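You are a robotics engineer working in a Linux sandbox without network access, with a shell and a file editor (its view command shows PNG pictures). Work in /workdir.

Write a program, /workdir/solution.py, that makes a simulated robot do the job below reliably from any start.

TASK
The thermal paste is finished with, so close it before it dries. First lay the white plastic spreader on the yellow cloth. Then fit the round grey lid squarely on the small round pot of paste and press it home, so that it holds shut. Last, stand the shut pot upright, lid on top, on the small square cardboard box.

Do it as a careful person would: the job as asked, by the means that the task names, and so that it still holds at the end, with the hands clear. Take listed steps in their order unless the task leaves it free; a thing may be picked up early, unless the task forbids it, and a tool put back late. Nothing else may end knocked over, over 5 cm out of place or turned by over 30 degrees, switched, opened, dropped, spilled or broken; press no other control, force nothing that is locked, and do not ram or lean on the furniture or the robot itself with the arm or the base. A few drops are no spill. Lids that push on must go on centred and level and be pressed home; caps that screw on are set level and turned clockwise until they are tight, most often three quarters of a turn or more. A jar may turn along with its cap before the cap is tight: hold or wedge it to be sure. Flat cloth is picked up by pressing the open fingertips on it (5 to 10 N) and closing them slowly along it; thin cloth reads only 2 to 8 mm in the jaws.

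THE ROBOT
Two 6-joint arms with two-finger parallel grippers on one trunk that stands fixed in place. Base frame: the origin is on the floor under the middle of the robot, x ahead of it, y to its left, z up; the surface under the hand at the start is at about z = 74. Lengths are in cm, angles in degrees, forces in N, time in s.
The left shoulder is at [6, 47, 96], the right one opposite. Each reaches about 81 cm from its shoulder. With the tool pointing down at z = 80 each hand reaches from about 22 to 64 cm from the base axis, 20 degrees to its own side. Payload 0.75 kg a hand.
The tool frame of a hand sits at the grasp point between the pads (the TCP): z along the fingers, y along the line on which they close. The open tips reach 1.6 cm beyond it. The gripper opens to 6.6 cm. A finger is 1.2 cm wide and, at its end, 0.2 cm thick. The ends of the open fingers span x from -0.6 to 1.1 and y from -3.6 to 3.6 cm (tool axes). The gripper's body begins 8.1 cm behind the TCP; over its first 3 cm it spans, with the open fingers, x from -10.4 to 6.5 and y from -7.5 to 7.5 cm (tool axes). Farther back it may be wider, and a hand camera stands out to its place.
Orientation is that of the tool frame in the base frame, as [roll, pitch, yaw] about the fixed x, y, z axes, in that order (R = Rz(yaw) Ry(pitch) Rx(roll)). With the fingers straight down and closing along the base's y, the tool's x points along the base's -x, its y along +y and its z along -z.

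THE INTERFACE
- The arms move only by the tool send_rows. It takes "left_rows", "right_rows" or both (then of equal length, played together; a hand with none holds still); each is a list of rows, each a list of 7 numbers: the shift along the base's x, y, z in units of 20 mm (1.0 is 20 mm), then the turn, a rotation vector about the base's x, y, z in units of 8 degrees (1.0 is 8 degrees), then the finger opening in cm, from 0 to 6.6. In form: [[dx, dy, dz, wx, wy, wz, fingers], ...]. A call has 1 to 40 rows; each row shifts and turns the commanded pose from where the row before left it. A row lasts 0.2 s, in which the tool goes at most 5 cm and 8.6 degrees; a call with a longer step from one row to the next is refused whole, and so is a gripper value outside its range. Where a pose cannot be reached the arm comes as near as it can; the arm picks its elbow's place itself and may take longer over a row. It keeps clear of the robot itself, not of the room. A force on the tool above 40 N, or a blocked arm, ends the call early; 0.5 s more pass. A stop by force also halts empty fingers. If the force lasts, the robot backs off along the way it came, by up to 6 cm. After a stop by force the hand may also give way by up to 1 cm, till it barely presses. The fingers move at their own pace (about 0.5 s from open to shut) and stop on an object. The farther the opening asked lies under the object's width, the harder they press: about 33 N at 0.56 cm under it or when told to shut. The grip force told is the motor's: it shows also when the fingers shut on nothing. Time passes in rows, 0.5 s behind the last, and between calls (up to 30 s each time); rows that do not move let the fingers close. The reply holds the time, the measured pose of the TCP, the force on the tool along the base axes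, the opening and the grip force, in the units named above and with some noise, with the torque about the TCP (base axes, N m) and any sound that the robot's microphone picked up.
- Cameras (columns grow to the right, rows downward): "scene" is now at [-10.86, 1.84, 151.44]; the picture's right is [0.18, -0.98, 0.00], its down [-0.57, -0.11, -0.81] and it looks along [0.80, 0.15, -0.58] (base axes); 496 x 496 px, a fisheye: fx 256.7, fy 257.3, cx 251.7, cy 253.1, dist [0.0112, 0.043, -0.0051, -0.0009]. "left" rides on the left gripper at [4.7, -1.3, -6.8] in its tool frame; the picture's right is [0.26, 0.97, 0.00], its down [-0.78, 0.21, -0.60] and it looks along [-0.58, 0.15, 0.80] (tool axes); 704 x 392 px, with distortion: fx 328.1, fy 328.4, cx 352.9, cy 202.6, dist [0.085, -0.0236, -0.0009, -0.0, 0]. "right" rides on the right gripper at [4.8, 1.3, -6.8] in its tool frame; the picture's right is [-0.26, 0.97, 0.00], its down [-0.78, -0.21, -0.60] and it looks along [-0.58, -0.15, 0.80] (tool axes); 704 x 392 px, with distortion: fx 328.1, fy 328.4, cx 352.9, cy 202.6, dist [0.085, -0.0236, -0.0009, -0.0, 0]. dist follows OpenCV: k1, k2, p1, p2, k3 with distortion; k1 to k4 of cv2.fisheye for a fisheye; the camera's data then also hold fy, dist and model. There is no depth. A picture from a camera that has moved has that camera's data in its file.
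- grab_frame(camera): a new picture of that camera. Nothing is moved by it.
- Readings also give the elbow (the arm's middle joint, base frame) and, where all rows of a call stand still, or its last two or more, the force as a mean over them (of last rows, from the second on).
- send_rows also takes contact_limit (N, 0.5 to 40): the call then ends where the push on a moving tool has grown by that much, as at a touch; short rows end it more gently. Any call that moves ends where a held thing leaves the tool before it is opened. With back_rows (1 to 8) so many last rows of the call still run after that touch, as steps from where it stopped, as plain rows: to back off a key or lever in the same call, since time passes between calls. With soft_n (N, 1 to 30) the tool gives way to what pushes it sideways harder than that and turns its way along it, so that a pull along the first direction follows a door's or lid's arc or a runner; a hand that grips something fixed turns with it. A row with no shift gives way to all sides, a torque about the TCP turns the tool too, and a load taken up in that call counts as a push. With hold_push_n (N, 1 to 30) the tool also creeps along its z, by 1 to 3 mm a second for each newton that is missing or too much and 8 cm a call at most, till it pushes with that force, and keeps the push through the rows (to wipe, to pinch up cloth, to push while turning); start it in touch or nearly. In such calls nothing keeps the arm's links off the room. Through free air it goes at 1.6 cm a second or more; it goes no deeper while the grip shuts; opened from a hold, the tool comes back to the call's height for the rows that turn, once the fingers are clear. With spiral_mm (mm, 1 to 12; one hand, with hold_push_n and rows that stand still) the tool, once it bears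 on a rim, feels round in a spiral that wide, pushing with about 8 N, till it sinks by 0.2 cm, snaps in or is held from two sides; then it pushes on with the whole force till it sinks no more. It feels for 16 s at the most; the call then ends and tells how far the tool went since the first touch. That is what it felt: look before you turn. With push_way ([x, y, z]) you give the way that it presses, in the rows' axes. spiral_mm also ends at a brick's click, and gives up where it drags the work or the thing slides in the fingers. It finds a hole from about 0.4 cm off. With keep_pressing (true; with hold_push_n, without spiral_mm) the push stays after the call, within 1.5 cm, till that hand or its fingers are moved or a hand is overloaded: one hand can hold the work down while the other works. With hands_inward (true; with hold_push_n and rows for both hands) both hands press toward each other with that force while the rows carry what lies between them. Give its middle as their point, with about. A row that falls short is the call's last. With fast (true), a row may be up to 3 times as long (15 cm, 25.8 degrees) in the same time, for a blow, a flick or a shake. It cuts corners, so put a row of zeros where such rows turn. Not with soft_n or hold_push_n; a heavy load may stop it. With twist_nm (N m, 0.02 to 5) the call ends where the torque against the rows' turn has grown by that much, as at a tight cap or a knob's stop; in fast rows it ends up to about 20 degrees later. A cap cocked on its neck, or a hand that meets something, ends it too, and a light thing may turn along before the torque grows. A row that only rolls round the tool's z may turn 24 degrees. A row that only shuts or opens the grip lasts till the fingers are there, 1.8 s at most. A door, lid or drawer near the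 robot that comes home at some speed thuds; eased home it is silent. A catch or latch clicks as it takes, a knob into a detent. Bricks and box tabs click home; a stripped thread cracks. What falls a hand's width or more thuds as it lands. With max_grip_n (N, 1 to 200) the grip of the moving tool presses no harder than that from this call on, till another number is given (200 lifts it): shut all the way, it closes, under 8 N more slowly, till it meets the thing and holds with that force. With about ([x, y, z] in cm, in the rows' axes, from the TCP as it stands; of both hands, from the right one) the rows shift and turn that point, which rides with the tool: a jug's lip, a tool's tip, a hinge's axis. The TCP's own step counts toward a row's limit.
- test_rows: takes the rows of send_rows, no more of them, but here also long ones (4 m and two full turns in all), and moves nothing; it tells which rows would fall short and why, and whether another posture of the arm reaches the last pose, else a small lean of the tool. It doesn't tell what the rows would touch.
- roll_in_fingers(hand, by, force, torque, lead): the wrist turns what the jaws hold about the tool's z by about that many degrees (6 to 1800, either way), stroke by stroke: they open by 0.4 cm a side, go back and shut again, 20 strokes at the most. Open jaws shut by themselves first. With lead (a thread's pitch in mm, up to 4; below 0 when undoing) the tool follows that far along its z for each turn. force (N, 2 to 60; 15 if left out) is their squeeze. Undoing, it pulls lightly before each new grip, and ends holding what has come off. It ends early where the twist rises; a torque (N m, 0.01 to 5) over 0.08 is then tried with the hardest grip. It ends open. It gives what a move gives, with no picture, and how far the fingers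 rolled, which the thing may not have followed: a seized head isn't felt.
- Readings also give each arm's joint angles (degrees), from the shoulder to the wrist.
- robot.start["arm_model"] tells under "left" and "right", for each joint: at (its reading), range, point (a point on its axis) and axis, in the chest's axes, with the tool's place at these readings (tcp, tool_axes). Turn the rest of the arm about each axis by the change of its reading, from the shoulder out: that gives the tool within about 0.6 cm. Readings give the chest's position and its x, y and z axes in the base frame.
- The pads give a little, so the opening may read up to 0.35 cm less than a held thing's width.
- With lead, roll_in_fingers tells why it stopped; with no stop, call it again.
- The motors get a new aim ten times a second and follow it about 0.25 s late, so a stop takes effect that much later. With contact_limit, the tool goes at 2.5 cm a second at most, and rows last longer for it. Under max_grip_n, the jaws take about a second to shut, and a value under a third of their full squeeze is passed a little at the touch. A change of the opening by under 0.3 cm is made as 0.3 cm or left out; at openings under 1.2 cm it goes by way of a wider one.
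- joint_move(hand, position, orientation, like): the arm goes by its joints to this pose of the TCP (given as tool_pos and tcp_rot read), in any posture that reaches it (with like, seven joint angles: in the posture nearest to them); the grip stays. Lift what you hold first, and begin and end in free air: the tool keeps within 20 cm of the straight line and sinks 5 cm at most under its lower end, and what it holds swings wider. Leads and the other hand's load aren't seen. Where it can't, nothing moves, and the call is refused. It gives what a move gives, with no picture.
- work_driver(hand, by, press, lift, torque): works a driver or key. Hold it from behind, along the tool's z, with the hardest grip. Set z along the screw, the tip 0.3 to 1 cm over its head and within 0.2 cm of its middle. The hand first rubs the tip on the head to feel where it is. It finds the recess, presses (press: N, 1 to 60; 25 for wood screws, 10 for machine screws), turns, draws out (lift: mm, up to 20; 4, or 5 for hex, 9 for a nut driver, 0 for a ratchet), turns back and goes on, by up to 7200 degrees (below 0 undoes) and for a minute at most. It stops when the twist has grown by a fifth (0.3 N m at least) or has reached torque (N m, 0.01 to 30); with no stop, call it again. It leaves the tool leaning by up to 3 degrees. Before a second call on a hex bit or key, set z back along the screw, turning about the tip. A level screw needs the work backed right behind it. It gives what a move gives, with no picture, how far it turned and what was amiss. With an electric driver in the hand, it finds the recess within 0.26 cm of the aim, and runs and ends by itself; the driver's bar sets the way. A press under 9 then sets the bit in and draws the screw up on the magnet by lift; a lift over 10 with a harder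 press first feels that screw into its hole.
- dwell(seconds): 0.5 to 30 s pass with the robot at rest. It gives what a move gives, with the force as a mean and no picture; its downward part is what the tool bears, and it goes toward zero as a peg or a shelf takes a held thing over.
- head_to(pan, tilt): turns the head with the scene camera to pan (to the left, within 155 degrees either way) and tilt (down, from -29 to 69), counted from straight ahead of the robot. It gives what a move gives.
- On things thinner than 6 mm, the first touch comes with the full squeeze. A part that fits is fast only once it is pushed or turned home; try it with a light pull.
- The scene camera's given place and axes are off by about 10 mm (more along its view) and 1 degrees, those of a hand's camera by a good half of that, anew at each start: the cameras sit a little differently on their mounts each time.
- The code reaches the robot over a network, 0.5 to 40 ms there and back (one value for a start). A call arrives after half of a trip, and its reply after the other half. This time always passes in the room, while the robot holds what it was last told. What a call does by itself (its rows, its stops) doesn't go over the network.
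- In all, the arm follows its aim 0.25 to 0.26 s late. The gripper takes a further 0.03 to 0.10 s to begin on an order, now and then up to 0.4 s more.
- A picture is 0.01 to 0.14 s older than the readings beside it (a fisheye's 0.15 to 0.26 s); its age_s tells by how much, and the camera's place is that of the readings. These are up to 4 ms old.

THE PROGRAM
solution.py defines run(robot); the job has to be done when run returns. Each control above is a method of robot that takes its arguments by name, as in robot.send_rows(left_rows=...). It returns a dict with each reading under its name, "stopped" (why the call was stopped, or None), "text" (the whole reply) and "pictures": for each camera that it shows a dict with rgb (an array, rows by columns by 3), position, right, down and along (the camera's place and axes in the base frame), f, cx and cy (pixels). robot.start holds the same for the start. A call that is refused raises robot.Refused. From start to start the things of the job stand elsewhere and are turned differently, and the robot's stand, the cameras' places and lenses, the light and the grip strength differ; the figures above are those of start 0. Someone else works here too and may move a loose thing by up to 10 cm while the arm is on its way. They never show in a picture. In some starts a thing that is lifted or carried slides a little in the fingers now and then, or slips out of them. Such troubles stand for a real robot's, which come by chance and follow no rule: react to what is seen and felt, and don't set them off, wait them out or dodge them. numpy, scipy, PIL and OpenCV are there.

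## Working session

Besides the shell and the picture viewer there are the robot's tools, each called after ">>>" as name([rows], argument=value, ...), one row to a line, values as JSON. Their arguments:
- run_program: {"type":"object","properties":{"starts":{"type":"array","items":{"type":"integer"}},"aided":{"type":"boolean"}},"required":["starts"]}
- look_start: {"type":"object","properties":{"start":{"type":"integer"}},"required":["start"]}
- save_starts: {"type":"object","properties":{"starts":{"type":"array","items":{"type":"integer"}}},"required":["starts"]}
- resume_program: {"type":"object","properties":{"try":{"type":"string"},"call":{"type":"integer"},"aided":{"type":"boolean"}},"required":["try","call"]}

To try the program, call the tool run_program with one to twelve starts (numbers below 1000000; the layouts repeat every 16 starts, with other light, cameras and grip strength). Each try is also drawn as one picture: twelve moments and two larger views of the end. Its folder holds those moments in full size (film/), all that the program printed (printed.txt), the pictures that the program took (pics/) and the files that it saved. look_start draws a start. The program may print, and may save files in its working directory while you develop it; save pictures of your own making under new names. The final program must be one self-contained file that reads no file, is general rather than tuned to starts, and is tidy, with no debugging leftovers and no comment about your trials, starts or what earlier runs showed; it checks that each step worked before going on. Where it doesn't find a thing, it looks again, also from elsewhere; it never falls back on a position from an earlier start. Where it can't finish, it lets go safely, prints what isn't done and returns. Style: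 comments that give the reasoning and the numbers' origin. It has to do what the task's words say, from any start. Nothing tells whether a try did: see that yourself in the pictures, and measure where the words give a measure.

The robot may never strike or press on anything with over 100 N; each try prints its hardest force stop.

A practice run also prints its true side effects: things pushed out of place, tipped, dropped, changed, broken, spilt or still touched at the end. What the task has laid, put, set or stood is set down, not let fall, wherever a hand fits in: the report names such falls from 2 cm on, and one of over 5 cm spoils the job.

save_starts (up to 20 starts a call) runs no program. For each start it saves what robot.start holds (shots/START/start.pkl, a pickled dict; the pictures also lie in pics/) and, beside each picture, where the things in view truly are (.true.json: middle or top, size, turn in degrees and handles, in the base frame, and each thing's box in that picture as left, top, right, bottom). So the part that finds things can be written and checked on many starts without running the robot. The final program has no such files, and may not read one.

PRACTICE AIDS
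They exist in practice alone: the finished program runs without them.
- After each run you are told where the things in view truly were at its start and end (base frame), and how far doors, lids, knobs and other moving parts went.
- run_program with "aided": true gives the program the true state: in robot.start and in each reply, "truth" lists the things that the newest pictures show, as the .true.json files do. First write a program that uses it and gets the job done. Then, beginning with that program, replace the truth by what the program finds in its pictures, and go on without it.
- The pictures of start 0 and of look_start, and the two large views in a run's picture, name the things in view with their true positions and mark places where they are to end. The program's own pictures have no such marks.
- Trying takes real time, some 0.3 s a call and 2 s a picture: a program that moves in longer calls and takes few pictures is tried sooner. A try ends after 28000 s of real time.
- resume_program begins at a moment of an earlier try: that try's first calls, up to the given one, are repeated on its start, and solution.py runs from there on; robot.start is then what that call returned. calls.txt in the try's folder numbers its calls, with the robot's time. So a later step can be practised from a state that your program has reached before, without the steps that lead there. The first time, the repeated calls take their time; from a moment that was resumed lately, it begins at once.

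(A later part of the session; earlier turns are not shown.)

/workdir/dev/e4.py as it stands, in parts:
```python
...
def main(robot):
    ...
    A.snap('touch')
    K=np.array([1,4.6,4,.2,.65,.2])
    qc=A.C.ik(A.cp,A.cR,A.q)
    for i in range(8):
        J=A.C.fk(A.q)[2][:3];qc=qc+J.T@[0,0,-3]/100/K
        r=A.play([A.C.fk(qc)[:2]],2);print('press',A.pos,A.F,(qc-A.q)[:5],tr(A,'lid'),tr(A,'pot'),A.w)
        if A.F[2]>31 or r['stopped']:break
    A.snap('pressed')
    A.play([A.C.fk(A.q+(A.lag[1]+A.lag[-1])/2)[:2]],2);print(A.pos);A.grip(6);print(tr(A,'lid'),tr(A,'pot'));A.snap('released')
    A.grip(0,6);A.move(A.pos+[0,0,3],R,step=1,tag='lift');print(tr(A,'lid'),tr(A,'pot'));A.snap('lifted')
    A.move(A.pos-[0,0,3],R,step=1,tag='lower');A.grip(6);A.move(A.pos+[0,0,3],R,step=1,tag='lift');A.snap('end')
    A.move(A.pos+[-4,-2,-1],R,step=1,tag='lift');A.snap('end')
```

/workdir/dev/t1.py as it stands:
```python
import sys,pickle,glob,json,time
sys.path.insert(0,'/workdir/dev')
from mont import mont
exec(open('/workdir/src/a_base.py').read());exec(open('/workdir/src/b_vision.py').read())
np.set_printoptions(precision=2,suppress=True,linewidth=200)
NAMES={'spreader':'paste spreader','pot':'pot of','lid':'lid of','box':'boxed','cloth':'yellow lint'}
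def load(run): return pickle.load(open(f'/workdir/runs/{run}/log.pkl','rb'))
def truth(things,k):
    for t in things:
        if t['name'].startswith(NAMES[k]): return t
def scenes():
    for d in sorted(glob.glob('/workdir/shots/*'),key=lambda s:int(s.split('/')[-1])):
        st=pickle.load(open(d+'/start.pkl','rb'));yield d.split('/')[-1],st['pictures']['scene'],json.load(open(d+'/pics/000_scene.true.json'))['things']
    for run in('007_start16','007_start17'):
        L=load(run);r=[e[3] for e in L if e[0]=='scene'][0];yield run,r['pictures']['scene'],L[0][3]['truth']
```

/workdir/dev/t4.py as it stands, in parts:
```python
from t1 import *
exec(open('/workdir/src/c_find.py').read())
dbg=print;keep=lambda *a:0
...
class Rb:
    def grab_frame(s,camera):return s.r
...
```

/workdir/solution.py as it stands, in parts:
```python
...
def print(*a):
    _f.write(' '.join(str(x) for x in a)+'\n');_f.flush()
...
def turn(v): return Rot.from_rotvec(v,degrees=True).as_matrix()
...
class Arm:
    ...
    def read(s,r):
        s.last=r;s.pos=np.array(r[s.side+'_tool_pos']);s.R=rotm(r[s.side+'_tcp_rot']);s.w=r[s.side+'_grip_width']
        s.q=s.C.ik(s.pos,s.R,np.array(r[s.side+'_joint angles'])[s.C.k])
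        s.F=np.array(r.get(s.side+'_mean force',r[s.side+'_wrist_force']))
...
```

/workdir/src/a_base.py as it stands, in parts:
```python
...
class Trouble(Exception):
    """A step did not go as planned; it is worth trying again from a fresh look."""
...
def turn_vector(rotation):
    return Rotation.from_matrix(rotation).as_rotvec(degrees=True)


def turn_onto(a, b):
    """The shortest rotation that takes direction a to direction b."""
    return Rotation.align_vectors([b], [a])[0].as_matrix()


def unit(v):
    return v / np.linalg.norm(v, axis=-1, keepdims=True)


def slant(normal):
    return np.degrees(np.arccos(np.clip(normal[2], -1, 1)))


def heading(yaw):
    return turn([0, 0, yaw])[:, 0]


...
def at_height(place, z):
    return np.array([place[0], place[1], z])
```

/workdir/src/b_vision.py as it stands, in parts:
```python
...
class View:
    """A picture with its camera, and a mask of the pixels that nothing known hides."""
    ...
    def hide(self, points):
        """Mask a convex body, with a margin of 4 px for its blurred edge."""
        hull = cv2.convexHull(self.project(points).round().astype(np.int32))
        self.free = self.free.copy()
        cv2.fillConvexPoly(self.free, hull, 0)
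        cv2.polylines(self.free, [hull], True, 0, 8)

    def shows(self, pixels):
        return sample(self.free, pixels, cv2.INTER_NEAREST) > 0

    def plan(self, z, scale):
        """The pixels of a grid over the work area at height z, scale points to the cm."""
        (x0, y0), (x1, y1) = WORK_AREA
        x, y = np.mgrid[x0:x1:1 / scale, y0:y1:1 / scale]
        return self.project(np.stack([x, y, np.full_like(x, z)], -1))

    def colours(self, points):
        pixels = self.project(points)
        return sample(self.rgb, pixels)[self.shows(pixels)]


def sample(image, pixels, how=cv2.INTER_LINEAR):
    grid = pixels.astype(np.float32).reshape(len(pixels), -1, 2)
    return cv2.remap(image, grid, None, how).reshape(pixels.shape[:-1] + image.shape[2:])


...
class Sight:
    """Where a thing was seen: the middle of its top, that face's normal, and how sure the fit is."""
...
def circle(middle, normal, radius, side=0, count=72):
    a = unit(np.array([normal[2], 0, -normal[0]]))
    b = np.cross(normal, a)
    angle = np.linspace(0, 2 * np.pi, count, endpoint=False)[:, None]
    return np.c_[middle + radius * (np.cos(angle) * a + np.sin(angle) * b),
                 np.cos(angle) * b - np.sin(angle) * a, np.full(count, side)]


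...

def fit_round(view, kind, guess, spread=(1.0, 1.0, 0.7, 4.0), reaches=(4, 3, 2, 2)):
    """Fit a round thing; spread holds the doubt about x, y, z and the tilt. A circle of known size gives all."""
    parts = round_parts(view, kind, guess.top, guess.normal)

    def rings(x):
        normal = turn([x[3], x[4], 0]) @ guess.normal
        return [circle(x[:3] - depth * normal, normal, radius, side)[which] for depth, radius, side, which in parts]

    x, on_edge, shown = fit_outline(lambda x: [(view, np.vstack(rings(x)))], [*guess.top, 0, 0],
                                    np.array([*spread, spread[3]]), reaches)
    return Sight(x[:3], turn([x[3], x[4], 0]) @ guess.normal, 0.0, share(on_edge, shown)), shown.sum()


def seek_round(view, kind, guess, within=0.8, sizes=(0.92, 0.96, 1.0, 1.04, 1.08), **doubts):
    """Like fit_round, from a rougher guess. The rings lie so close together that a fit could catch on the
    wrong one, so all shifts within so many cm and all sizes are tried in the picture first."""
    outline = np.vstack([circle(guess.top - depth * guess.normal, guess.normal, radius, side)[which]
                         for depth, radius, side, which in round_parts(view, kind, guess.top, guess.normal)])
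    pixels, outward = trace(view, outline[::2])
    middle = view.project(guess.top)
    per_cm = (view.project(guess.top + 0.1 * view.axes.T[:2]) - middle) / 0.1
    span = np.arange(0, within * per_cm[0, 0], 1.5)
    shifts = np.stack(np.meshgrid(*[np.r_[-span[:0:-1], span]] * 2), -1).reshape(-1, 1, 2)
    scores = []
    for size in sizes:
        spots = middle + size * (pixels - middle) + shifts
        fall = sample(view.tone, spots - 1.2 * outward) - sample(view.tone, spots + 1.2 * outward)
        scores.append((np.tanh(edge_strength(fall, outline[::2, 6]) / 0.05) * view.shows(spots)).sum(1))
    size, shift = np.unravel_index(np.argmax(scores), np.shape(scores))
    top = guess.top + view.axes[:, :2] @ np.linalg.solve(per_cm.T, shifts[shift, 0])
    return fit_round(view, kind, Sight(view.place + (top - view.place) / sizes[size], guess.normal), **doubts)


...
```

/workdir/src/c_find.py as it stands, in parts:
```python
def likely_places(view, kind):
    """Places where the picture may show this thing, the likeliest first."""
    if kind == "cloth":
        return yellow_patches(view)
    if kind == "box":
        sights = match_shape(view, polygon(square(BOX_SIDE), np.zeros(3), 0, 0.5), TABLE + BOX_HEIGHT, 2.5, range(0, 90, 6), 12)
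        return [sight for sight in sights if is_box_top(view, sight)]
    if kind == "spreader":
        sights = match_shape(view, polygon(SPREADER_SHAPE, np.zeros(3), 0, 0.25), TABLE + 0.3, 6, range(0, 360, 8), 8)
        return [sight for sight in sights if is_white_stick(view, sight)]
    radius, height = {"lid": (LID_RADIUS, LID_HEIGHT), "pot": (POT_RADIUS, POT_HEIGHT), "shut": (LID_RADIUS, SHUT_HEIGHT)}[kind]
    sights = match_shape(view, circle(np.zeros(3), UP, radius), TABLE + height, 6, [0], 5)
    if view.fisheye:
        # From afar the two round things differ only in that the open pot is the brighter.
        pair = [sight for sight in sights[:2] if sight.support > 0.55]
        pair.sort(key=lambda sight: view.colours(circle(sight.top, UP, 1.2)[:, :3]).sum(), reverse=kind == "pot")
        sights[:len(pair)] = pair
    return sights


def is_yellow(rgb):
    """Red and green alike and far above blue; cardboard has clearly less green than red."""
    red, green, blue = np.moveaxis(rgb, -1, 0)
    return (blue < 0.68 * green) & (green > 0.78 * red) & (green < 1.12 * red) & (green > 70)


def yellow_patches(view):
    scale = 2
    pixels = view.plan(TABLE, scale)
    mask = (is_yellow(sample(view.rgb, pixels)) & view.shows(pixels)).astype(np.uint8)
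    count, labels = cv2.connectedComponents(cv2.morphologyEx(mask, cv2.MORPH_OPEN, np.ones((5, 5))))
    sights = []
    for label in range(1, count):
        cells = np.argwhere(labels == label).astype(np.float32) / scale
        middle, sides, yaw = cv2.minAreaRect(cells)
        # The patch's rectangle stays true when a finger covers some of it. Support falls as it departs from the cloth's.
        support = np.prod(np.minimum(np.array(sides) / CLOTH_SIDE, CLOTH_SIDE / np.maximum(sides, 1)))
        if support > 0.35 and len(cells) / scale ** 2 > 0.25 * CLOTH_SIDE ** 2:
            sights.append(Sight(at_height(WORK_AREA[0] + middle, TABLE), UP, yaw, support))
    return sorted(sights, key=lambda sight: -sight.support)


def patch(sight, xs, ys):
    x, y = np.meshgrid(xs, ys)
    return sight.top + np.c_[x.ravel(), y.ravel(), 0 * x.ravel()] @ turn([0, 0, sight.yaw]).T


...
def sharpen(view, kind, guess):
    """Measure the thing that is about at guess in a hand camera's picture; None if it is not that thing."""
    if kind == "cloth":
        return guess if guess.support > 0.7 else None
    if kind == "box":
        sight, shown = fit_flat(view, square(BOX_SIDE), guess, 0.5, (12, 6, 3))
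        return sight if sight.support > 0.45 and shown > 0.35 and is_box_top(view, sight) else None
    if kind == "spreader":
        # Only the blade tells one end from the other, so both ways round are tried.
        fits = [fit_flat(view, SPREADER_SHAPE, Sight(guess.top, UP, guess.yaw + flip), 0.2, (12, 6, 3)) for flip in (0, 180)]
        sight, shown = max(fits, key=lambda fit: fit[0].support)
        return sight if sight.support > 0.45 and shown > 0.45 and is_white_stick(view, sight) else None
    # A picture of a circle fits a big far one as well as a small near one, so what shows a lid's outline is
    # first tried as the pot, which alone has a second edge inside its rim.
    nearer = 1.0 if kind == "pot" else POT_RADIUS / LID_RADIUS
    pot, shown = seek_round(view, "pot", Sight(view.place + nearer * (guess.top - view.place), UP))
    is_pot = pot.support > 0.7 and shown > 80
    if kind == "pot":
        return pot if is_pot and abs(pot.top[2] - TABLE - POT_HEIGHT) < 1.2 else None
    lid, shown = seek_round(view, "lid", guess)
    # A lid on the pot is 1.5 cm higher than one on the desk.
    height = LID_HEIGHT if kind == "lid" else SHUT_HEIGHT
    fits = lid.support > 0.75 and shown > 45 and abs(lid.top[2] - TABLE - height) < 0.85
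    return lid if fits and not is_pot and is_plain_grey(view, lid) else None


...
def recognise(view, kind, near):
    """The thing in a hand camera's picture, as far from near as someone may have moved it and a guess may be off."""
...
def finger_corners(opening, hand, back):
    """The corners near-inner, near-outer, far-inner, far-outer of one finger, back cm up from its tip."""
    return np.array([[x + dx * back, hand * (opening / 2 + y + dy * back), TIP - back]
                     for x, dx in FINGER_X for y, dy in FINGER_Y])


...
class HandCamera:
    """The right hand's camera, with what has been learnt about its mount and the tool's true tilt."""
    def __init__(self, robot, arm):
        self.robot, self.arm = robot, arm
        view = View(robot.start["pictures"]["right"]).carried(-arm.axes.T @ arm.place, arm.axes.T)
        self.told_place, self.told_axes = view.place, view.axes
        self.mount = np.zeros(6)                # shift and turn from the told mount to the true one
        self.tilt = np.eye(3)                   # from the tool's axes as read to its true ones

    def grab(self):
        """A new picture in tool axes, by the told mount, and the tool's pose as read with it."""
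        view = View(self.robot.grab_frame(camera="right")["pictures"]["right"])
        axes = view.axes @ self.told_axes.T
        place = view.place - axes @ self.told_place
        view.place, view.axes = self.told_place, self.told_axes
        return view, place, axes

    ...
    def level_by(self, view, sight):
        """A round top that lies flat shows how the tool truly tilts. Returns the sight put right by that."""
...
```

```bash
cd /workdir; python3 - <<'E'
s=open('src/b_vision.py').read()
s=s.replace('''def seek_round(view, kind, guess, within=0.8, sizes=(0.92, 0.96, 1.0, 1.04, 1.08), **doubts):
    """Like fit_round, from a rougher guess. The rings lie so close together that a fit could catch on the
    wrong one, so all shifts within so many cm and all sizes are tried in the picture first."""
''','''def seek_round(view, kind, guess, within=0.8, spread=(1.0, 1.0, 0.7, 4.0)):
    """Like fit_round, from a rougher guess. The rings lie so close together that a fit could catch on the
    wrong one, so first all shifts within so many cm are tried in the picture, and all sizes unless z is known."""
    height_known = spread[2] < 0.3
    sizes = (1.0,) if height_known else (0.92, 0.96, 1.0, 1.04, 1.08)
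''').replace('''    top = guess.top + view.axes[:, :2] @ np.linalg.solve(per_cm.T, shifts[shift, 0])
    return fit_round(view, kind, Sight(view.place + (top - view.place) / sizes[size], guess.normal), **doubts)
''','''    ray = guess.top + view.axes[:, :2] @ np.linalg.solve(per_cm.T, shifts[shift, 0]) - view.place
    length = (guess.top[2] - view.place[2]) / ray[2] if height_known else 1 / sizes[size]
    return fit_round(view, kind, Sight(view.place + length * ray, guess.normal), spread)
''').replace('''def fit_round(view, kind, guess, spread=(1.0, 1.0, 0.7, 4.0), reaches=(4, 3, 2, 2)):''','''def fit_round(view, kind, guess, spread):''').replace('''np.array([*spread, spread[3]]), reaches)''','''np.array([*spread, spread[3]]), (4, 3, 2, 2))''')
open('src/b_vision.py','w').write(s)
s=open('src/c_find.py').read()
a=s.index("def yellow_patches");b=s.index("def patch(")
s=s[:a]+'''def yellow_square(view):
    """Where a square of the cloth's size covers the most yellow and the least else; hidden parts don't count."""
    scale = 2
    pixels = view.plan(TABLE, scale)
    shown = view.shows(pixels)
    votes = (np.where(is_yellow(sample(view.rgb, pixels)), 1, -1) * shown).astype(np.float32)
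    grid = np.stack(np.mgrid[-24:25, -24:25], -1) / scale
    yaws = range(0, 90, 6)
    kernels = [(abs(grid @ turn([0, 0, yaw])[:2, :2]).max(-1) < CLOTH_SIDE / 2).astype(np.float32) for yaw in yaws]
    scores = np.array([cv2.filter2D(votes, -1, k / k.sum(), borderType=cv2.BORDER_CONSTANT) for k in kernels])
    if scores.max() < 0.2:
        return []
    # Of a cloth that is seen in part, many places fit equally well; their middle is the safest.
    best = np.argwhere(scores > scores.max() - 0.01)
    middle = WORK_AREA[0] + best[:, 1:].mean(0) / scale
    return [Sight(at_height(middle, TABLE), UP, yaws[best[0, 0]], scores.max())]


'''+s[b:]
s=s.replace("return yellow_patches(view)","return yellow_square(view)").replace("(green > 70)","(green > 45)").replace('''        return guess if guess.support > 0.7 else None''','''        return guess''')
open('src/c_find.py','w').write(s)
E
cat > src/d_arm.py <<'E'
# ---------------------------------------------------------------------------------------------- moving

JOINTS = [0, 1, 3, 4, 5, 6]                     # of the seven in the readings; the third is fixed
WAIST, LIFT, WRIST = 0, 1, 4                    # among the six: turn about the upright, shoulder, wrist pitch
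# Measured on these arms: how far a joint's command leads before its friction lets go (degrees), and its
# stiffness (N m per degree). The leads differ with posture and are corrected after each move.
FRICTION_LEAD = np.array([0.12, 1.1, 0.45, 0.2, 0.3, 0.2])
STIFFNESS = np.array([1.0, 4.6, 4.0, 0.2, 0.65, 0.2])


class Chain:
    """An arm's kinematics, from the model that the robot gives."""

    def __init__(self, start, side):
        model, chest = start["arm_model"][side], np.array(start["chest position"])
        self.rest, self.limits = np.array(model["at"])[JOINTS], np.array(model["range"])[JOINTS]
        self.points, self.axes = np.array(model["point"])[JOINTS] + chest, unit(np.array(model["axis"])[JOINTS])
        self.tcp = np.array(model["tcp"]) + chest
        self.tool = Rotation.from_matrix(np.array(model["tool_axes"]).T).as_matrix()

    def forward(self, joints):
        """The TCP, the tool's axes, and the Jacobian (cm and radians per radian)."""
        rotation, shift, axes, points = np.eye(3), np.zeros(3), [], []
        for axis, point, own in zip(self.axes, self.points, turn(self.axes * (joints - self.rest)[:, None])):
            axes.append(rotation @ axis)
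            points.append(rotation @ point + shift)
            shift, rotation = shift + rotation @ (point - own @ point), rotation @ own
        tcp = rotation @ self.tcp + shift
        return tcp, rotation @ self.tool, np.vstack([np.cross(axes, tcp - points).T, np.transpose(axes)])

    def pose(self, joints):
        return self.forward(joints)[:2]

    def inverse(self, place, axes, joints):
        """The joints for a pose, near the given ones. The damping keeps a straight wrist or arm from flailing."""
        joints = np.array(joints, float)
        weight = np.array([1, 1, 1, 20, 20, 20])            # a radian counts as the 20 cm from wrist to TCP
        for _ in range(40):
            tcp, tool, jacobian = self.forward(joints)
            jacobian = jacobian * weight[:, None]
            miss = np.r_[place - tcp, np.radians(turn_vector(axes @ tool.T))] * weight
            step = np.degrees(np.linalg.solve(jacobian.T @ jacobian + 0.5 * np.eye(6), jacobian.T @ miss))
            joints += step * 20 / max(20, abs(step).max())
            if abs(step).max() < 2e-3:
                break
        return joints

    def reaches(self, place, axes):
        """Whether the pose is in reach with the elbow still bent and the wrist clear of its singular straight."""
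        spin = (np.degrees(np.arctan2(-axes[0, 1], axes[1, 1])) - bearing(place) + 180) % 360 - 180
        joints = self.inverse(place, axes, [bearing(place), 20, 100, 0, 45, -spin])
        inside = (joints > self.limits[:, 0] + 10).all() and (joints < self.limits[:, 1] - 10).all()
        return inside and joints[2] > 22 and abs(joints[WRIST]) > 7 and np.linalg.norm(self.pose(joints)[0] - place) < 0.1


class Arm:
    """One arm. The rows are worked out in joint space, so that each joint's friction can be allowed for."""

    def __init__(self, robot, side):
        self.robot, self.side, self.chain = robot, side, Chain(robot.start, side)
        self.heard = []
        self.take(robot.start)
        self.command, self.fingers = (self.place, self.axes), 6.6
        self.lead = {1: FRICTION_LEAD.copy(), -1: -FRICTION_LEAD}

    def take(self, reply):
        side = self.side
        self.place, self.opening = np.array(reply[side + "_tool_pos"]), reply[side + "_grip_width"]
        self.axes = Rotation.from_euler("xyz", reply[side + "_tcp_rot"], degrees=True).as_matrix()
        self.force = np.array(reply.get(side + "_mean force", reply[side + "_wrist_force"]))
        # The pose is read more finely than the joint angles are.
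        self.joints = self.chain.inverse(self.place, self.axes, np.array(reply[side + "_joint angles"])[JOINTS])
        self.heard += [line for line in reply["text"].splitlines() if line.startswith("heard")]
        see(self, reply)  #DBG

    def present_lead(self):
        return self.chain.inverse(*self.command, self.joints) - self.joints

    def slack(self):
        """The lead at which no joint is about to move."""
        return (self.lead[1] + self.lead[-1]) / 2

    def row(self, start, end, parts=1):
        shift, rotation = end[0] - start[0], turn_vector(end[1] @ start[1].T)
        return [float(v) for v in (*(shift / 2 / parts), *(rotation / 8 / parts), self.fingers)]

    def send(self, poses, rests=1):
        """Command these poses in turn, then rest. A call that the robot stops raises Trouble."""
        rows = []
        for pose in poses:
            whole = self.row(self.command, pose)
            # A row may go 5 cm and 8.6 degrees.
            parts = int(np.ceil(max(np.linalg.norm(whole[:3]) / 2.45, np.linalg.norm(whole[3:6]) / 1.05, 1)))
            rows += [self.row(self.command, pose, parts)] * parts
            self.command = pose
        rows += [[0.0] * 6 + [self.fingers]] * rests
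        for first in range(0, len(rows), 40):
            reply = self.robot.send_rows(**{self.side + "_rows": rows[first:first + 40]})
            self.take(reply)
            if reply["stopped"]:
                self.command = (self.place, self.axes)
                raise Trouble(reply["stopped"])

    def body_allows(self, place, axes):
        reply = self.robot.test_rows(**{self.side + "_rows": [self.row(self.command, (place, axes))]})
        return "fall short" not in reply["text"]

    def move(self, place, axes, stride=3.0, rests=2, learn=True):
        """Go in a straight line, stride cm a row; each joint's command leads by what its friction takes."""
        shift, rotation = place - self.place, turn_vector(axes @ self.axes.T)
        count = int(np.ceil(max(np.linalg.norm(shift) / stride, np.linalg.norm(rotation) / 7, 1)))
        joints = turned_at = self.joints
        lead, way, poses = self.present_lead(), np.zeros(6), []
        for part in np.arange(1, count + 1) / count:
            joints = self.chain.inverse(self.place + part * shift, turn(part * rotation) @ self.axes, joints)
            moving = abs(joints - turned_at) > [0.03, 0.03, 0.03, 0.1, 0.08, 0.3]       # above the readings' noise
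            way, turned_at = np.where(moving, np.sign(joints - turned_at), way), np.where(moving, joints, turned_at)
            lead = np.where(way > 0, self.lead[1], np.where(way < 0, self.lead[-1], lead))
            poses.append(self.chain.pose(joints + lead))
        self.send(poses, rests)
        if learn:
            for joint, left in enumerate(self.present_lead()):
                if way[joint]:
                    # Part of a change is the arm's sag, which counts both ways. No friction changes by over a degree.
                    change = np.clip(left - self.lead[way[joint]][joint], -1, 1)
                    self.lead[way[joint]][joint] += change
                    self.lead[-way[joint]][joint] += 0.3 * change

    def inch(self, place, slop=(0.03, 0.08, 0.06)):
        """A step of millimetres by waist, shoulder and wrist alone, with the other joints slack.

        The shoulder only ever lowers the hand, since turning it back shakes the wrist loose. slop is the miss
        (sideways, in height, in reach) for which the joint that would mend it is left alone.
        """
        used = [WAIST, LIFT, WRIST]
        jacobian = np.radians(self.chain.forward(self.joints)[2][:3, used])
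        miss = place - self.place
        wanted = np.linalg.solve(jacobian, miss)
        if wanted[1] * -jacobian[2, 1] < slop[1]:
            wanted[[0, 2]], wanted[1] = np.linalg.solve(jacobian[:2, [0, 2]], miss[:2]), 0
        wanted[[0, 2]] *= (abs(wanted) * np.linalg.norm(jacobian, axis=0) > slop)[[0, 2]]
        step = np.zeros(6)
        step[used] = wanted
        half = (self.lead[1] - self.lead[-1]) / 2
        resting = np.clip(self.present_lead(), self.slack() - 0.4 * half, self.slack() + 0.4 * half)
        resting[LIFT] = min(self.present_lead()[LIFT], self.slack()[LIFT] + 0.7 * half[LIFT])
        goal = self.joints + step
        self.send([self.chain.pose(goal + np.where(step > 0, self.lead[1], np.where(step < 0, self.lead[-1], resting)))])
        for joint in used:
            if step[joint]:
                way = np.sign(step[joint])
                self.lead[way][joint] += np.clip(0.7 * (goal - self.joints)[joint], -0.3, 0.3)
                self.lead[-way][joint] = way * min(way * self.lead[-way][joint], way * self.lead[way][joint] - 0.05)
        dbg('   inch', miss, '->', place - self.place)  #DBG

    def feel_down(self, place, axes, beyond):
        """Sink straight towards place and up to beyond cm past it. True, and at rest, once something bears the hand.

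        The force reading is mostly friction, but the height is read to 0.1 mm. A hand that stays 0.45 cm above
        its aim and no longer follows it presses with 5 to 10 N.
        """
        aim = at_height(place, min(self.place[2], place[2] + 0.5))
        while aim[2] > place[2] - beyond - 0.45:
            before, aim = self.place[2], aim - 0.22 * UP
            self.move(aim, axes, stride=0.5, rests=1, learn=False)
            dbg('   feel', self.place - aim, self.force[2])  #DBG
            if self.place[2] - aim[2] > 0.45 and before - self.place[2] < 0.08:
                self.relax()
                return True
        return False

    def relax(self):
        self.send([self.chain.pose(self.joints + self.slack())])

    def press(self, most, done):
        """Press straight down in steps of 3 N until done() or the reading reaches most.

        A command that simply lay lower would also push sideways, because the joints differ in stiffness; so each
        joint is wound up by just the torque that the force needs.
        """
        joints = self.joints + self.slack()
        for step in range(20):
            jacobian = self.chain.forward(self.joints)[2][:3] / 100
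            joints = joints + jacobian.T @ (-(6 if step == 0 else 3) * UP) / STIFFNESS
            self.send([self.chain.pose(joints)], rests=2)
            dbg('   press', self.place, self.force, self.heard)  #DBG
            if done() or self.force[2] > most:
                break

    def grip(self, opening):
        self.fingers = opening
        self.send([], rests=6)                  # 0.5 s of travel, and up to 0.5 s before the fingers begin


E
cat > src/e_job.py <<'E'
# ---------------------------------------------------------------------------------------------- the job

NAMES = {"cloth": "cloth", "spreader": "spreader", "pot": "pot", "lid": "lid", "shut": "pot with its lid", "box": "box"}
HOOK_TILT = 10.0        # the lid's low side then dips by its skirt's depth, 0.35 cm, before the rest meets the rim


def hand_points(opening):
    """Points about 2 cm apart on the fingers and on the first of the gripper's body (from the task), in tool axes."""
    points = []
    for back in np.arange(0, 10, 1.6):
        for hand in (-1, 1):
            a, b, c, d = finger_corners(opening, hand, back)
            points += [p + (q - p) * t for p, q in ((a, b), (b, d), (d, c)) for t in (0, 0.33, 0.67, 1)]
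    points = np.clip(points, [-11, -7.5, -9], [7, 7.5, 2])
    return np.vstack([points, np.mgrid[-10.4:6.5:9j, -7.5:7.5:8j, -11.1:-8.1:2j].reshape(3, -1).T])


def viewpoint(place, axes, distance, angle=24.0):
    """The TCP from which the hand camera has place at this distance, this far off the tool's axis.
    At 24 degrees a thing shows whole, just above the fingertips."""
    camera = np.array([4.7, 1.3, -6.8])
    ray = unit(np.array([-np.tan(np.radians(angle)), -0.11, 1]))
    tcp = place - axes @ (camera + distance * ray)
    return np.maximum(tcp, [25, -np.inf, -np.inf])      # nearer than this the hand meets the robot's stand


class Job:
    def __init__(self, robot):
        self.robot, self.arm = robot, Arm(robot, "right")
        self.eye = HandCamera(robot, self.arm)
        self.known = {}                         # the latest Sight of each thing
        self.held = None                        # (kind, its Sight in tool axes, the TCP and axes where it was taken)

    # ---- getting about

    def axes(self):
        return self.eye.tilt @ self.arm.axes

    def go(self, place, axes=None, **how):
        self.arm.move(place, self.arm.axes if axes is None else self.eye.tilt.T @ axes, **how)

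    def feel_down(self, place, axes, beyond):
        return self.arm.feel_down(place, self.eye.tilt.T @ axes, beyond)

    def room(self, place, axes, opening, spare=()):
        """The least distance from the hand to the box and the pot, taken as blocks, but for those to spare."""
        points, least = place + hand_points(opening) @ axes.T, 10.0
        for kind, half in (("box", BOX_SIDE / 2), ("pot", POT_RADIUS), ("shut", LID_RADIUS)):
            if kind in self.known and kind not in spare:
                local = (points - self.known[kind].top) @ turn([0, 0, self.known[kind].yaw])
                least = min(least, np.c_[abs(local[:, :2]) - half, local[:, 2]].max(1).min())
        return least

    def travel(self, place, axes):
        """Go up, across and down, no higher than it takes: what slips then falls but little."""
        start, was = self.arm.place, self.axes()
        rotation = turn_vector(axes @ was.T)
        # At the lowest, the fingertips and what they hold pass a centimetre over the pot and the disks.
        for cruise in TABLE + TIP + np.array([3.8, 7, 11, 14]):
            a, b = (at_height(end, max(cruise, end[2])) for end in (start, place))
            way = [(a + t * (b - a), turn(t * rotation) @ was) for t in np.linspace(0, 1, 12)]
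            if "box" in self.known and min(self.room(*pose, self.arm.opening) for pose in way) > 1.5:
                break
        if np.linalg.norm((place - start)[:2]) > 2.5 or np.linalg.norm(rotation) > 20:
            if a[2] > start[2] + 0.3:
                self.go(a, stride=1.5, rests=0)
            if b[2] > place[2] + 0.3:
                self.go(b, axes, rests=0)
        self.go(place, axes, stride=2.0 if self.held else 3.0)

    def rise(self, height):
        self.go(self.arm.place + height * UP, stride=1.0)

    def choose(self, poses, opening, spare=()):
        """The first of these poses (TCP, axes, ...) that the arm reaches with room to spare, else the roomiest."""
        fair = []
        for pose in poses:
            if all(self.arm.chain.reaches(pose[0] + up * UP, pose[1]) for up in (0, 3)):
                room = min(self.room(pose[0] + up * UP, pose[1], opening, spare) for up in (0, 3, 6))
                fair.append((-min(room, 1.5), len(fair), pose))
        for room, _, pose in sorted(fair, key=lambda entry: entry[:2]):
            # The stand is tried a little nearer and lower, for what later looks may still change.
            if -room > 0.4 and self.arm.body_allows(pose[0] - [0.6, 0, 0.2], pose[1]):
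                dbg('choose', pose[0], turn_vector(pose[1] @ pointing(0).T), 'room', -room)  #DBG
                return pose
        raise Trouble("there is no way for the hand to get there")

    # ---- looking

    def look(self):
        """A picture from the hand; what the hand holds is masked, and measured anew if it is round."""
        view = self.eye.look()
        if self.held:
            kind, grasp, _ = self.held
            sight = Sight(view.tcp + view.tool @ grasp.top, view.tool @ grasp.normal)
            if kind == "spreader":
                block = np.mgrid[-5:5:2j, -1.2:1.2:2j, -0.7:0.3:2j].reshape(3, -1).T
                view.hide(sight.top + block @ (pointing(np.degrees(np.arctan2(-view.tool[0, 1], view.tool[1, 1]))) * [1, 1, -1]).T)
            else:
                sight, shown = seek_round(view, "lid", sight, spread=(0.5, 0.5, 0.5, 10.0))
                dbg('  held', kind, view.tool.T @ (sight.top - view.tcp), 'normal', sight.normal, 's', sight.support, shown)  #DBG
                if sight.support > 0.5:
                    grasp.top, grasp.normal = view.tool.T @ (sight.top - view.tcp), view.tool.T @ sight.normal
                view.held = sight = Sight(view.tcp + view.tool @ grasp.top, view.tool @ grasp.normal, 0.0, sight.support)
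                depths = (0, LID_HEIGHT if kind == "lid" else SHUT_HEIGHT)
                view.hide(np.vstack([circle(sight.top - d * sight.normal, sight.normal, LID_RADIUS)[:, :3] for d in depths]))
        return view

    def note(self, view, kind, sight):
        if kind in ("lid", "pot") and abs(sight.top[2] - TABLE - (LID_HEIGHT if kind == "lid" else POT_HEIGHT)) < 0.8:
            sight = self.eye.level_by(view, sight)
        self.known[kind] = sight
        dbg('  saw', kind, sight.top, 'yaw %.0f slant %.1f s %.2f' % (sight.yaw, slant(sight.normal), sight.support), 'tilt', turn_vector(self.eye.tilt), true(kind))  #DBG
        return sight

    def survey(self):
        """The head camera's picture, with the right arm drawn out of its way."""
        self.travel(np.array([30.0, -50.0, 104.0]), pointing(0))
        self.robot.head_to(pan=-15, tilt=55)
        self.robot.dwell(seconds=0.5)           # the fisheye's picture is up to 0.26 s old
        self.scene = View(self.robot.grab_frame(camera="scene")["pictures"]["scene"])
        keep(self.scene, None)  #DBG

    def places_to_look(self, kind):
        """Pairs (place, distance): where it last was, where the head camera suggests, then all over the desk."""
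        near = 30 if kind in ("cloth", "box") else 19
        if kind in self.known:
            yield self.known[kind].top, near
            yield self.known[kind].top, near + 11
        else:
            for sight in likely_places(self.scene, kind)[:1]:
                yield sight.top, near
        self.survey()
        for sight in likely_places(self.scene, kind)[:3]:
            yield sight.top, near
        for x, y in ((35, -30), (35, -14), (35, 2), (50, -5), (52, -22), (52, -38), (66, -22), (66, -38)):
            yield np.array([x, y, TABLE + BOX_HEIGHT * (kind == "box")], float), 32

    def find(self, kind):
        for place, distance in self.places_to_look(kind):
            # What the hand holds fills the picture's middle, so the search then uses its top.
            poses = [(viewpoint(place, axes, distance, 12 if self.held else 24), axes)
                     for axes in (pointing(bearing(place), lean) for lean in (0, 10, 20, 30, 40))]
            poses = [pose for pose in poses if self.arm.chain.reaches(*pose) and self.room(*pose, 6.6) > 2]
            if poses:
                self.travel(*poses[0])
                view = self.look()
                sight = recognise(view, kind, place)
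                if sight:
                    return self.note(view, kind, sight)
                dbg('  no', kind, 'at', place)  #DBG
        self.known.pop(kind, None)
        raise Trouble(f"the {NAMES[kind]} was not found")

    def check(self, kind, tolerance=2.0):
        """Measure a thing again from where the hand is; Trouble if it is no longer where it was."""
        view, was = self.look(), self.known[kind]
        sight = (kind != "cloth" and sharpen(view, kind, was)) or recognise(view, kind, was.top)
        if sight:
            sight = self.note(view, kind, sight)
        if not sight or np.linalg.norm((sight.top - was.top)[:2]) > tolerance:
            raise Trouble(f"the {NAMES[kind]} is not where it was")
        return sight

    # ---- taking and leaving

    def shut_on(self, kind, sight, width):
        """Shut the fingers on a thing and lift it clear."""
        taken = self.arm.place, self.axes()
        self.arm.grip(0)
        dbg(' gripped', kind, self.arm.opening, self.arm.place, true(kind))  #DBG
        if abs(self.arm.opening - width) > 0.4:             # the pads give by up to 0.35 cm
            raise Trouble(f"the fingers missed the {NAMES[kind]}")
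        top = taken[1].T @ (sight.top - taken[0]) * [1, 0, 1]       # shutting centres it between the fingers
        self.held = kind, Sight(top, taken[1].T @ sight.normal), taken
        self.known.pop(kind, None)
        self.last_held = self.arm.opening
        self.rise(2.0)

    def let_go(self, clearance=1.4):
        """Open just enough, so that the fingers sweep nothing aside, and lift off."""
        self.arm.grip(min(self.arm.opening + clearance, 6.6))
        if self.held:
            kind, grasp, _ = self.held
            self.known[kind] = Sight(self.arm.place + self.axes() @ grasp.top, UP)
        self.held = None
        self.rise(3.0)

    def recover(self):
        """Come to a state from which any step can begin: the hand empty, open and clear of everything."""
        if self.held and self.arm.opening > self.last_held - 0.35:
            place, axes = self.held[2]
            self.travel(place + 2.5 * UP, axes)
            self.feel_down(place, axes, 2.5)
        if self.held or self.arm.place[2] < TABLE + 5:
            if self.held:
                self.let_go()
            else:
                self.arm.grip(min(self.arm.opening + 1.0, 6.6))
                self.rise(3.0)
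        self.arm.grip(6.6)

    # ---- the steps

    def prepare(self):
        """Clear the view, calibrate the hand camera, and find the box, the only tall thing in the way."""
        Arm(self.robot, "left").move(np.array([28.0, 38.0, 105.0]), pointing(0))
        self.survey()

    def calibrate(self):
        """The dark fingertips stand out against the cloth, which shows where the camera truly sits."""
        cloth = self.find("cloth")
        poses = [pointing(bearing(cloth.top), lean) for lean in (15, 25, 35, 5)]
        self.travel(*self.choose([(viewpoint(cloth.top, axes, 15, 31), axes) for axes in poses], 6.6))
        shots = []
        for opening in (4.4, 2.0):
            self.arm.grip(opening)
            shots.append((self.eye.grab()[0], self.arm.opening))
        self.arm.grip(6.6)
        if not self.eye.calibrate(shots):
            raise Trouble("the fingertips did not show against the cloth")
        self.find("box")

    def lay_spreader(self):
        def grasp(sight, flip, lean, along):
            return at_height(sight.top + along * heading(sight.yaw), sight.top[2] - 0.3 + TIP), pointing(sight.yaw + flip, lean)

        def landing(cloth, lean, short):
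            return at_height(cloth.top - short * heading(bearing(cloth.top)), TABLE + 0.2 + TIP), pointing(bearing(cloth.top), lean)

        cloth, spreader = self.known["cloth"], self.find("spreader")
        # It is laid with the lean that it was taken with, so that lean has to reach the cloth's middle.
        # It balances 0.6 cm from its middle, towards the handle's end.
        ahead = 0 if np.cos(np.radians(spreader.yaw - bearing(spreader.top))) > 0 else 180
        leans = [lean for lean in (10, 15, 0, 20, 30) if self.arm.chain.reaches(landing(cloth, lean, 1)[0] + 3 * UP, landing(cloth, lean, 1)[1])]
        ways = [(flip, lean, along) for along in (-0.6, 0.8, -2.0) for flip in (ahead, ahead + 180) for lean in leans]
        place, axes, way = self.choose([(*grasp(spreader, *way), way) for way in ways], 2.8)
        self.travel(place + 5 * UP, axes)
        for height in (2.0, None):
            place, axes = grasp(self.check("spreader"), *way)
            if height:
                self.go(place + height * UP, axes)
        self.arm.grip(2.8)
        self.feel_down(place, axes, 1.0)
        self.shut_on("spreader", self.known["spreader"], 0.7)

        lean = way[1]
        place, axes = landing(cloth, lean, 0)
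        self.travel(place - 7 * heading(bearing(place)) + 6 * UP, axes)
        try:
            cloth = self.check("cloth", 3.0)
        except Trouble:
            cloth = self.find("cloth")
        place, axes = self.choose([landing(cloth, lean, short) for short in (0, 1, 2, 3)], 1.0)
        self.travel(place + 2 * UP, axes)
        if not self.feel_down(place, axes, 1.0):
            raise Trouble("the cloth was not felt")
        self.go(self.arm.place + 0.15 * UP)     # off the cloth, or the opening fingers would ruck it
        self.let_go()
        self.arm.grip(6.6)
        self.travel(viewpoint(cloth.top, axes, 24), axes)
        view = self.look()
        spreader = recognise(view, "spreader", cloth.top)
        if not spreader:
            raise Trouble("the spreader does not show on the cloth")
        self.note(view, "spreader", spreader)
        around = view.colours(patch(spreader, np.linspace(-4.8, 4.8, 9), [-1.5, 1.5]))
        dbg('around', is_yellow(around).mean(), len(around))  #DBG
        if is_yellow(around).mean() < 0.85:
            raise Trouble("the spreader lies partly off the cloth")

    def take_round(self, kind, ways, depth):
        """Take the lid or the shut pot, with the fingertips depth cm under its top or on the desk."""
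        def grasp(sight, yaw, lean):
            axes = pointing(bearing(sight.top) + yaw, lean)
            # The middle of the lid's wall comes onto the tool's axis.
            wall = sight.top - LID_HEIGHT / 2 * sight.normal
            return wall + axes[:, 2] * ((depth - LID_HEIGHT / 2) / -axes[2, 2] - TIP), axes

        place, axes, way = self.choose([(*grasp(self.known[kind], *way), way) for way in ways], 5.8, spare=[kind])
        self.arm.fingers = 6.6
        self.travel(place + (depth + 2.5) * UP, axes)
        place, axes = grasp(self.check(kind), *way)
        self.go(place + (depth + 0.5) * UP, axes)
        place, axes = grasp(self.check(kind), *way)
        self.arm.fingers = 5.8
        if place[2] - TIP < TABLE + 0.7 and kind == "lid":
            self.feel_down(place, axes, 0.6)
        else:
            self.go(place, axes, stride=0.6)
            self.arm.relax()
        self.shut_on(kind, self.known[kind], 2 * LID_RADIUS - 0.1)
        return way

    def seat_lid(self):
        """Get the lid's skirt over the pot's rim.

        The skirt clears the pot by about 0.6 mm, which is less than the wrist's jumps. So the lid is brought down
        tilted and too far out, until its low far side hangs behind the pot, and is then drawn in. The skirt catches
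        the light pot and tows it into its own middle, and the lid, let go, drops level.
        """
        pot = self.find("pot")
        axes = pointing(bearing(pot.top), 5)
        self.travel(viewpoint(pot.top, axes, 13), axes)
        pot = self.check("pot")
        self.find("lid")
        self.take_round("lid", [(yaw, lean) for yaw in (0, 30, -30, 60, -60, 90, -90) for lean in (15, 10, 25)], 0.6)
        self.look()

        out = heading(bearing(pot.top))
        side = np.cross(UP, out)
        tilted = turn(HOOK_TILT * side) @ UP

        def goal(pot, height):
            """The middle of the lid's top when the low side of its skirt is this high over the rim."""
            skirt = pot.top + 0.45 * out + (height + POT_RADIUS * np.sin(np.radians(HOOK_TILT))) * UP
            return skirt + LID_HEIGHT * tilted

        def levelled():
            grasp = self.held[1]
            axes = pointing(bearing(pot.top), 5)
            return turn_onto(axes @ grasp.normal, tilted) @ axes

        def pot_below(view):
            sight, shown = seek_round(view, "pot", pot, spread=(0.5, 0.5, 0.15, 0.3))
            dbg('  pot below', sight.top, 's', sight.support, shown, 'lid off', (view.held.top - goal(sight, 0)) @ np.array([out, side, UP]).T, 'tilt', turn_vector(turn_onto(UP, view.held.normal)) @ np.array([out, side, UP]).T, true('pot'), true('lid'))  #DBG
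            if sight.support < 0.55 or shown < 12:
                raise Trouble("the pot is not under the lid")
            return Sight(sight.top, UP)

        for height in (2.2, 1.0):
            axes = levelled()
            place = goal(pot, height) - axes @ self.held[1].top
            if height > 2:
                self.travel(place, axes)
            else:
                self.go(place, axes)
            view = self.look()
            pot = pot_below(view)
        for height in (0.3, -0.33):
            place = view.tcp + goal(pot, height) - view.held.top
            for _ in range(8):
                self.arm.inch(np.maximum(place, [-np.inf, -np.inf, self.arm.place[2] - 0.3]))
                miss = place - self.arm.place
                if miss[2] > -0.07 and (height < 0 or abs(miss @ side) < 0.04 and abs(miss @ out) < 0.15):
                    break
            view = self.look()
            pot = pot_below(view)
        place = self.arm.place - (DRAG + (view.held.top - goal(pot, 0)) @ out + 0.45) * out
        for _ in range(3):
            self.arm.inch(place, slop=(1, 1, 0.15))
            if (self.arm.place - place) @ out < 0.15:
                break
        view = self.look()
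        pot = pot_below(view)
        self.let_go()
        del self.known["pot"], self.known["lid"]
        self.known["shut"] = Sight(pot.top + (SHUT_HEIGHT - POT_HEIGHT + 0.2) * UP, UP)
        dbg('released', true('pot'), true('lid'))  #DBG
        self.check("shut")

    def press_lid(self):
        """Press on the lid with the two fingertips, 2 cm apart so that they keep it level, until it snaps."""
        lid = self.known["shut"]
        axes = pointing(bearing(lid.top), 0)
        place = lid.top + TIP * UP
        self.arm.fingers = 2.0
        self.go(place + 0.8 * UP, axes)
        if not self.feel_down(place, axes, 0.6):
            raise Trouble("the lid was not felt")
        self.arm.heard = []
        self.arm.press(35, lambda: any("snap" in line for line in self.arm.heard))
        self.arm.relax()
        self.arm.fingers = 6.6
        self.rise(3.0)
        dbg('pressed', self.arm.heard, true('pot'), true('lid'))  #DBG
        self.check("shut")
        if not self.arm.heard:
            raise Trouble("the lid did not snap")

    def shut_pot(self):
        self.seat_lid()
        self.press_lid()

    def stand_pot(self):
        box, depth = self.known["box"], SHUT_HEIGHT - 0.6

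        def landing(box, lean, short):
            axes = pointing(bearing(box.top), lean)
            wall = box.top - short * heading(bearing(box.top)) + (SHUT_HEIGHT - LID_HEIGHT / 2) * UP
            return wall + axes[:, 2] * ((depth - LID_HEIGHT / 2) / -axes[2, 2] - TIP), axes

        leans = [lean for short in (0, 1.5, 2.5) for lean in (10, 15, 20, 5, 25, 0, 30, 40, 50)
                 if self.arm.chain.reaches(landing(box, lean, short)[0] + 2.5 * UP, landing(box, lean, short)[1])]
        leans = list(dict.fromkeys(leans))
        _, lean = self.take_round("shut", [(yaw, lean) for yaw in (0, 30, -30, 60, -60, 90, -90) for lean in leans], depth)
        self.look()
        place, axes = landing(box, lean, 0)
        self.travel(place - 4 * heading(bearing(place)) + 5 * UP, axes)
        try:
            box = self.check("box")
        except Trouble:
            box = self.find("box")
        grasp = self.held[1]
        poses = []
        for short in (0, 1, 2, 2.5):
            axes = pointing(bearing(box.top), lean)
            axes = turn_onto(axes @ grasp.normal, UP) @ axes
            poses.append((box.top - short * heading(bearing(box.top)) + SHUT_HEIGHT * UP - axes @ grasp.top, axes))
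        place, axes = self.choose(poses, 4.2, spare=["box"])
        self.go(place + 1.8 * UP, axes, stride=1.5)
        if not self.feel_down(place, axes, 1.2):
            raise Trouble("the box was not felt")
        self.let_go()
        self.arm.fingers = 6.6
        self.travel(viewpoint(self.known["shut"].top, axes, 19), axes)
        view = self.look()
        lid, shown = seek_round(view, "lid", self.known["shut"])
        dbg('final', lid.top, slant(lid.normal), lid.support, true('pot'), true('lid'))  #DBG


DRAG = 0.4


def run(robot):
    job = Job(robot)
    steps = [(job.prepare, "the desk is not surveyed"),
             (job.calibrate, "the hand camera is not calibrated"),
             (job.lay_spreader, "the spreader is not on the cloth"),
             (job.shut_pot, "the pot is not shut"),
             (job.stand_pot, "the pot is not on the box")]
    for number, (step, _) in enumerate(steps):
        for attempt in range(3):
            try:
                dbg('==', step.__name__, attempt)  #DBG
                if attempt:
                    job.recover()
                step()
                break
            except (Trouble, robot.Refused) as trouble:
                print(f"{step.__name__}: {trouble}")
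                dbg('TROUBLE', trouble)  #DBG
        else:
            job.recover()
            print("Not done: " + "; ".join(lack for _, lack in steps[max(number, 2):]))
            return
    print("Done.")
E
cat > src/z_dbg.py <<'E'


import pickle, traceback
np.set_printoptions(precision=2, suppress=True, linewidth=200)
_f = open('dbg.txt', 'w'); _S = {'t': 0, 'truth': [], 'views': [], 'n': 0}
def dbg(*a):
    _f.write('%5.0f ' % _S['t'] + ' '.join('%.2f' % x if isinstance(x, float) else str(x) for x in a) + '\n'); _f.flush()
def see(arm, reply):
    _S['t'] = reply['clock']; _S['truth'] = reply.get('truth', [])
    if reply.get('stopped'): dbg('STOP', reply['stopped'])
    for l in reply['text'].splitlines():
        if l.startswith('heard'): dbg('HEARD', l)
def true(kind):
    n = {'spreader': 'paste spreader', 'pot': 'pot of', 'lid': 'lid of', 'shut': 'lid of', 'box': 'boxed', 'cloth': 'yellow lint'}[kind]
    for t in _S['truth']:
        if t['name'].startswith(n): return 'T%s%s%s' % (kind, t['centre'], t.get('tilt', ''))
    return ''
def keep(view, eye):
    d = {k: v for k, v in vars(view).items() if k not in ('tone', 'rgb')}; d['rgb'] = view.rgb.astype(np.uint8); d['t'] = _S['t']
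    _S['views'].append(d); dbg('  pic', len(_S['views']) - 1)
_run = run
def run(robot):
    try: _run(robot)
    except Exception:
        dbg(traceback.format_exc()); raise
    finally:
        if KEEP: pickle.dump(_S['views'], open('views.pkl', 'wb'))
KEEP = True
E
cat > build.sh <<'E'
#!/bin/bash
cd /workdir
if [ "$1" = final ]; then cat src/[a-e]_*.py | grep -v '#DBG$' > solution.py; else cat src/[a-e]_*.py src/z_dbg.py $2 > solution.py; fi
python3 -m py_compile solution.py && wc -l solution.py
E
chmod +x build.sh; ./build.sh; cd dev; python3 t4.py scene | sed -E 's/.*\| cloth/cloth/' | tr '\n' ' '
```

```text
1193 solution.py
cloth 3.2 cloth 1.0 cloth 1.2 cloth 1.6 cloth 2.3 cloth 1.8 cloth 1.4 cloth 2.4 cloth 2.2 cloth 0.4 cloth 1.2 cloth 1.9 cloth 0.1 cloth 1.6 cloth 1.7 cloth 1.6 cloth 1.9 cloth 1.7 cloth 0.9 cloth 1.3 cloth 0.8 cloth 1.9 cloth 1.4 cloth 2.4 cloth 3.5 cloth 0.8 cloth 2.7 cloth 1.2 cloth 0.6 cloth 3.8 cloth 0.9 cloth 1.2 cloth 1.2 cloth 1.1 
```

>>> run_program(starts=[9], aided=true)

```text
start 9: the program ran to its end; ended at 198 s after 168 calls; force stops 0; side effects: none; picture: runs/011_start9/film.png
truly, at the start (base frame, cm): paste spreader middle [45.8, -14.2, 74.2], turned 54.0 degrees; yellow lint-free cloth middle [40.5, 3.7, 74.1], its own corners [[32.3, -4.6, 74.1], [47.7, -4.5, 74.1], [48.2, 11.0, 74.1], [32.8, 10.9, 74.1]], 100% lying open; pot of thermal paste middle [37.6, -26.3, 74.9], turned 172.0 degrees; boxed cooler middle [70.9, -30.5, 78.5], turned 93.0 degrees; lid of the paste pot middle [46.0, -29.0, 74.3], turned 0.0 degrees; network card middle [57.2, -49.9, 75.1], turned 0.0 degrees; usb stick middle [66.0, -13.0, 74.4], turned 0.0 degrees; yellow-tagged hard disk middle [58.8, 7.5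, 75.3], turned 90.0 degrees; dusting brush middle [71.0, -51.7, 74.6], turned 90.0 degrees; white-tagged hard disk middle [58.8, 19.5, 75.3], turned 90.0 degrees
truly, at the end (base frame, cm): paste spreader middle [39.6, 3.0, 74.4], turned 55.0 degrees; yellow lint-free cloth middle [40.6, 3.8, 74.1], its own corners [[32.5, -4.6, 74.1], [47.9, -4.2, 74.1], [48.1, 11.2, 74.1], [32.8, 10.8, 74.1]], 100% lying open; pot of thermal paste middle [36.1, -24.9, 74.9], turned 172.0 degrees; boxed cooler middle [70.9, -30.5, 78.5], turned 93.0 degrees; network card middle [57.2, -49.9, 75.1], turned 0.0 degrees; dusting brush middle [71.0, -51.7, 74.6], turned 90.0 degrees; lid of the paste pot middle [36.1, -24.9, 75.8], turned 3.0 degrees; usb stick middle [66.0, -13.0, 74.4], turned 0.0 degrees; green antistatic mat top [66.0, -53.0, 74.2], turned 0.0 degrees; eight gigabyte memory module middle [55.0, -65.0, 74.4], turned 0.0 degrees; monitor power button middle [92.2, -38.0, 85.4], slid to -0.0 (shut 0.0, open 0.2); blue video plug middle [88.5, -49.0, 74.9], turned 95.0 degrees; video lead middle [89.8, -46.9, 75.2]; new coin cell middle [60.0, -71.5, 74.4], turned 0.0 degrees; test monitor middle [93.8, -19.5, 93.2], turned 0.0 degrees; thumbscrew middle [64.5, -71.5, 75.1], turned 0.0 degrees
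truly, parts that move: bottle of cleaning alcohol trigger turns from 0 (shut) to 20 (open) degrees: -0 at the start, -0 to -0 on the way, -0 at the end; monitor power button slides from 0 (shut) to 2 (open) mm: -0 at the start, -0 to -0 on the way, -0 at the end; dock erase button slides from 0 (shut) to 2 (open) mm: -0 at the start, -0 to -0 on the way, -0 at the end
shut_pot: the pot with its lid is not where it was
shut_pot: the pot was not found
shut_pot: the pot was not found
Not done: the pot is not shut; the pot is not on the box
```

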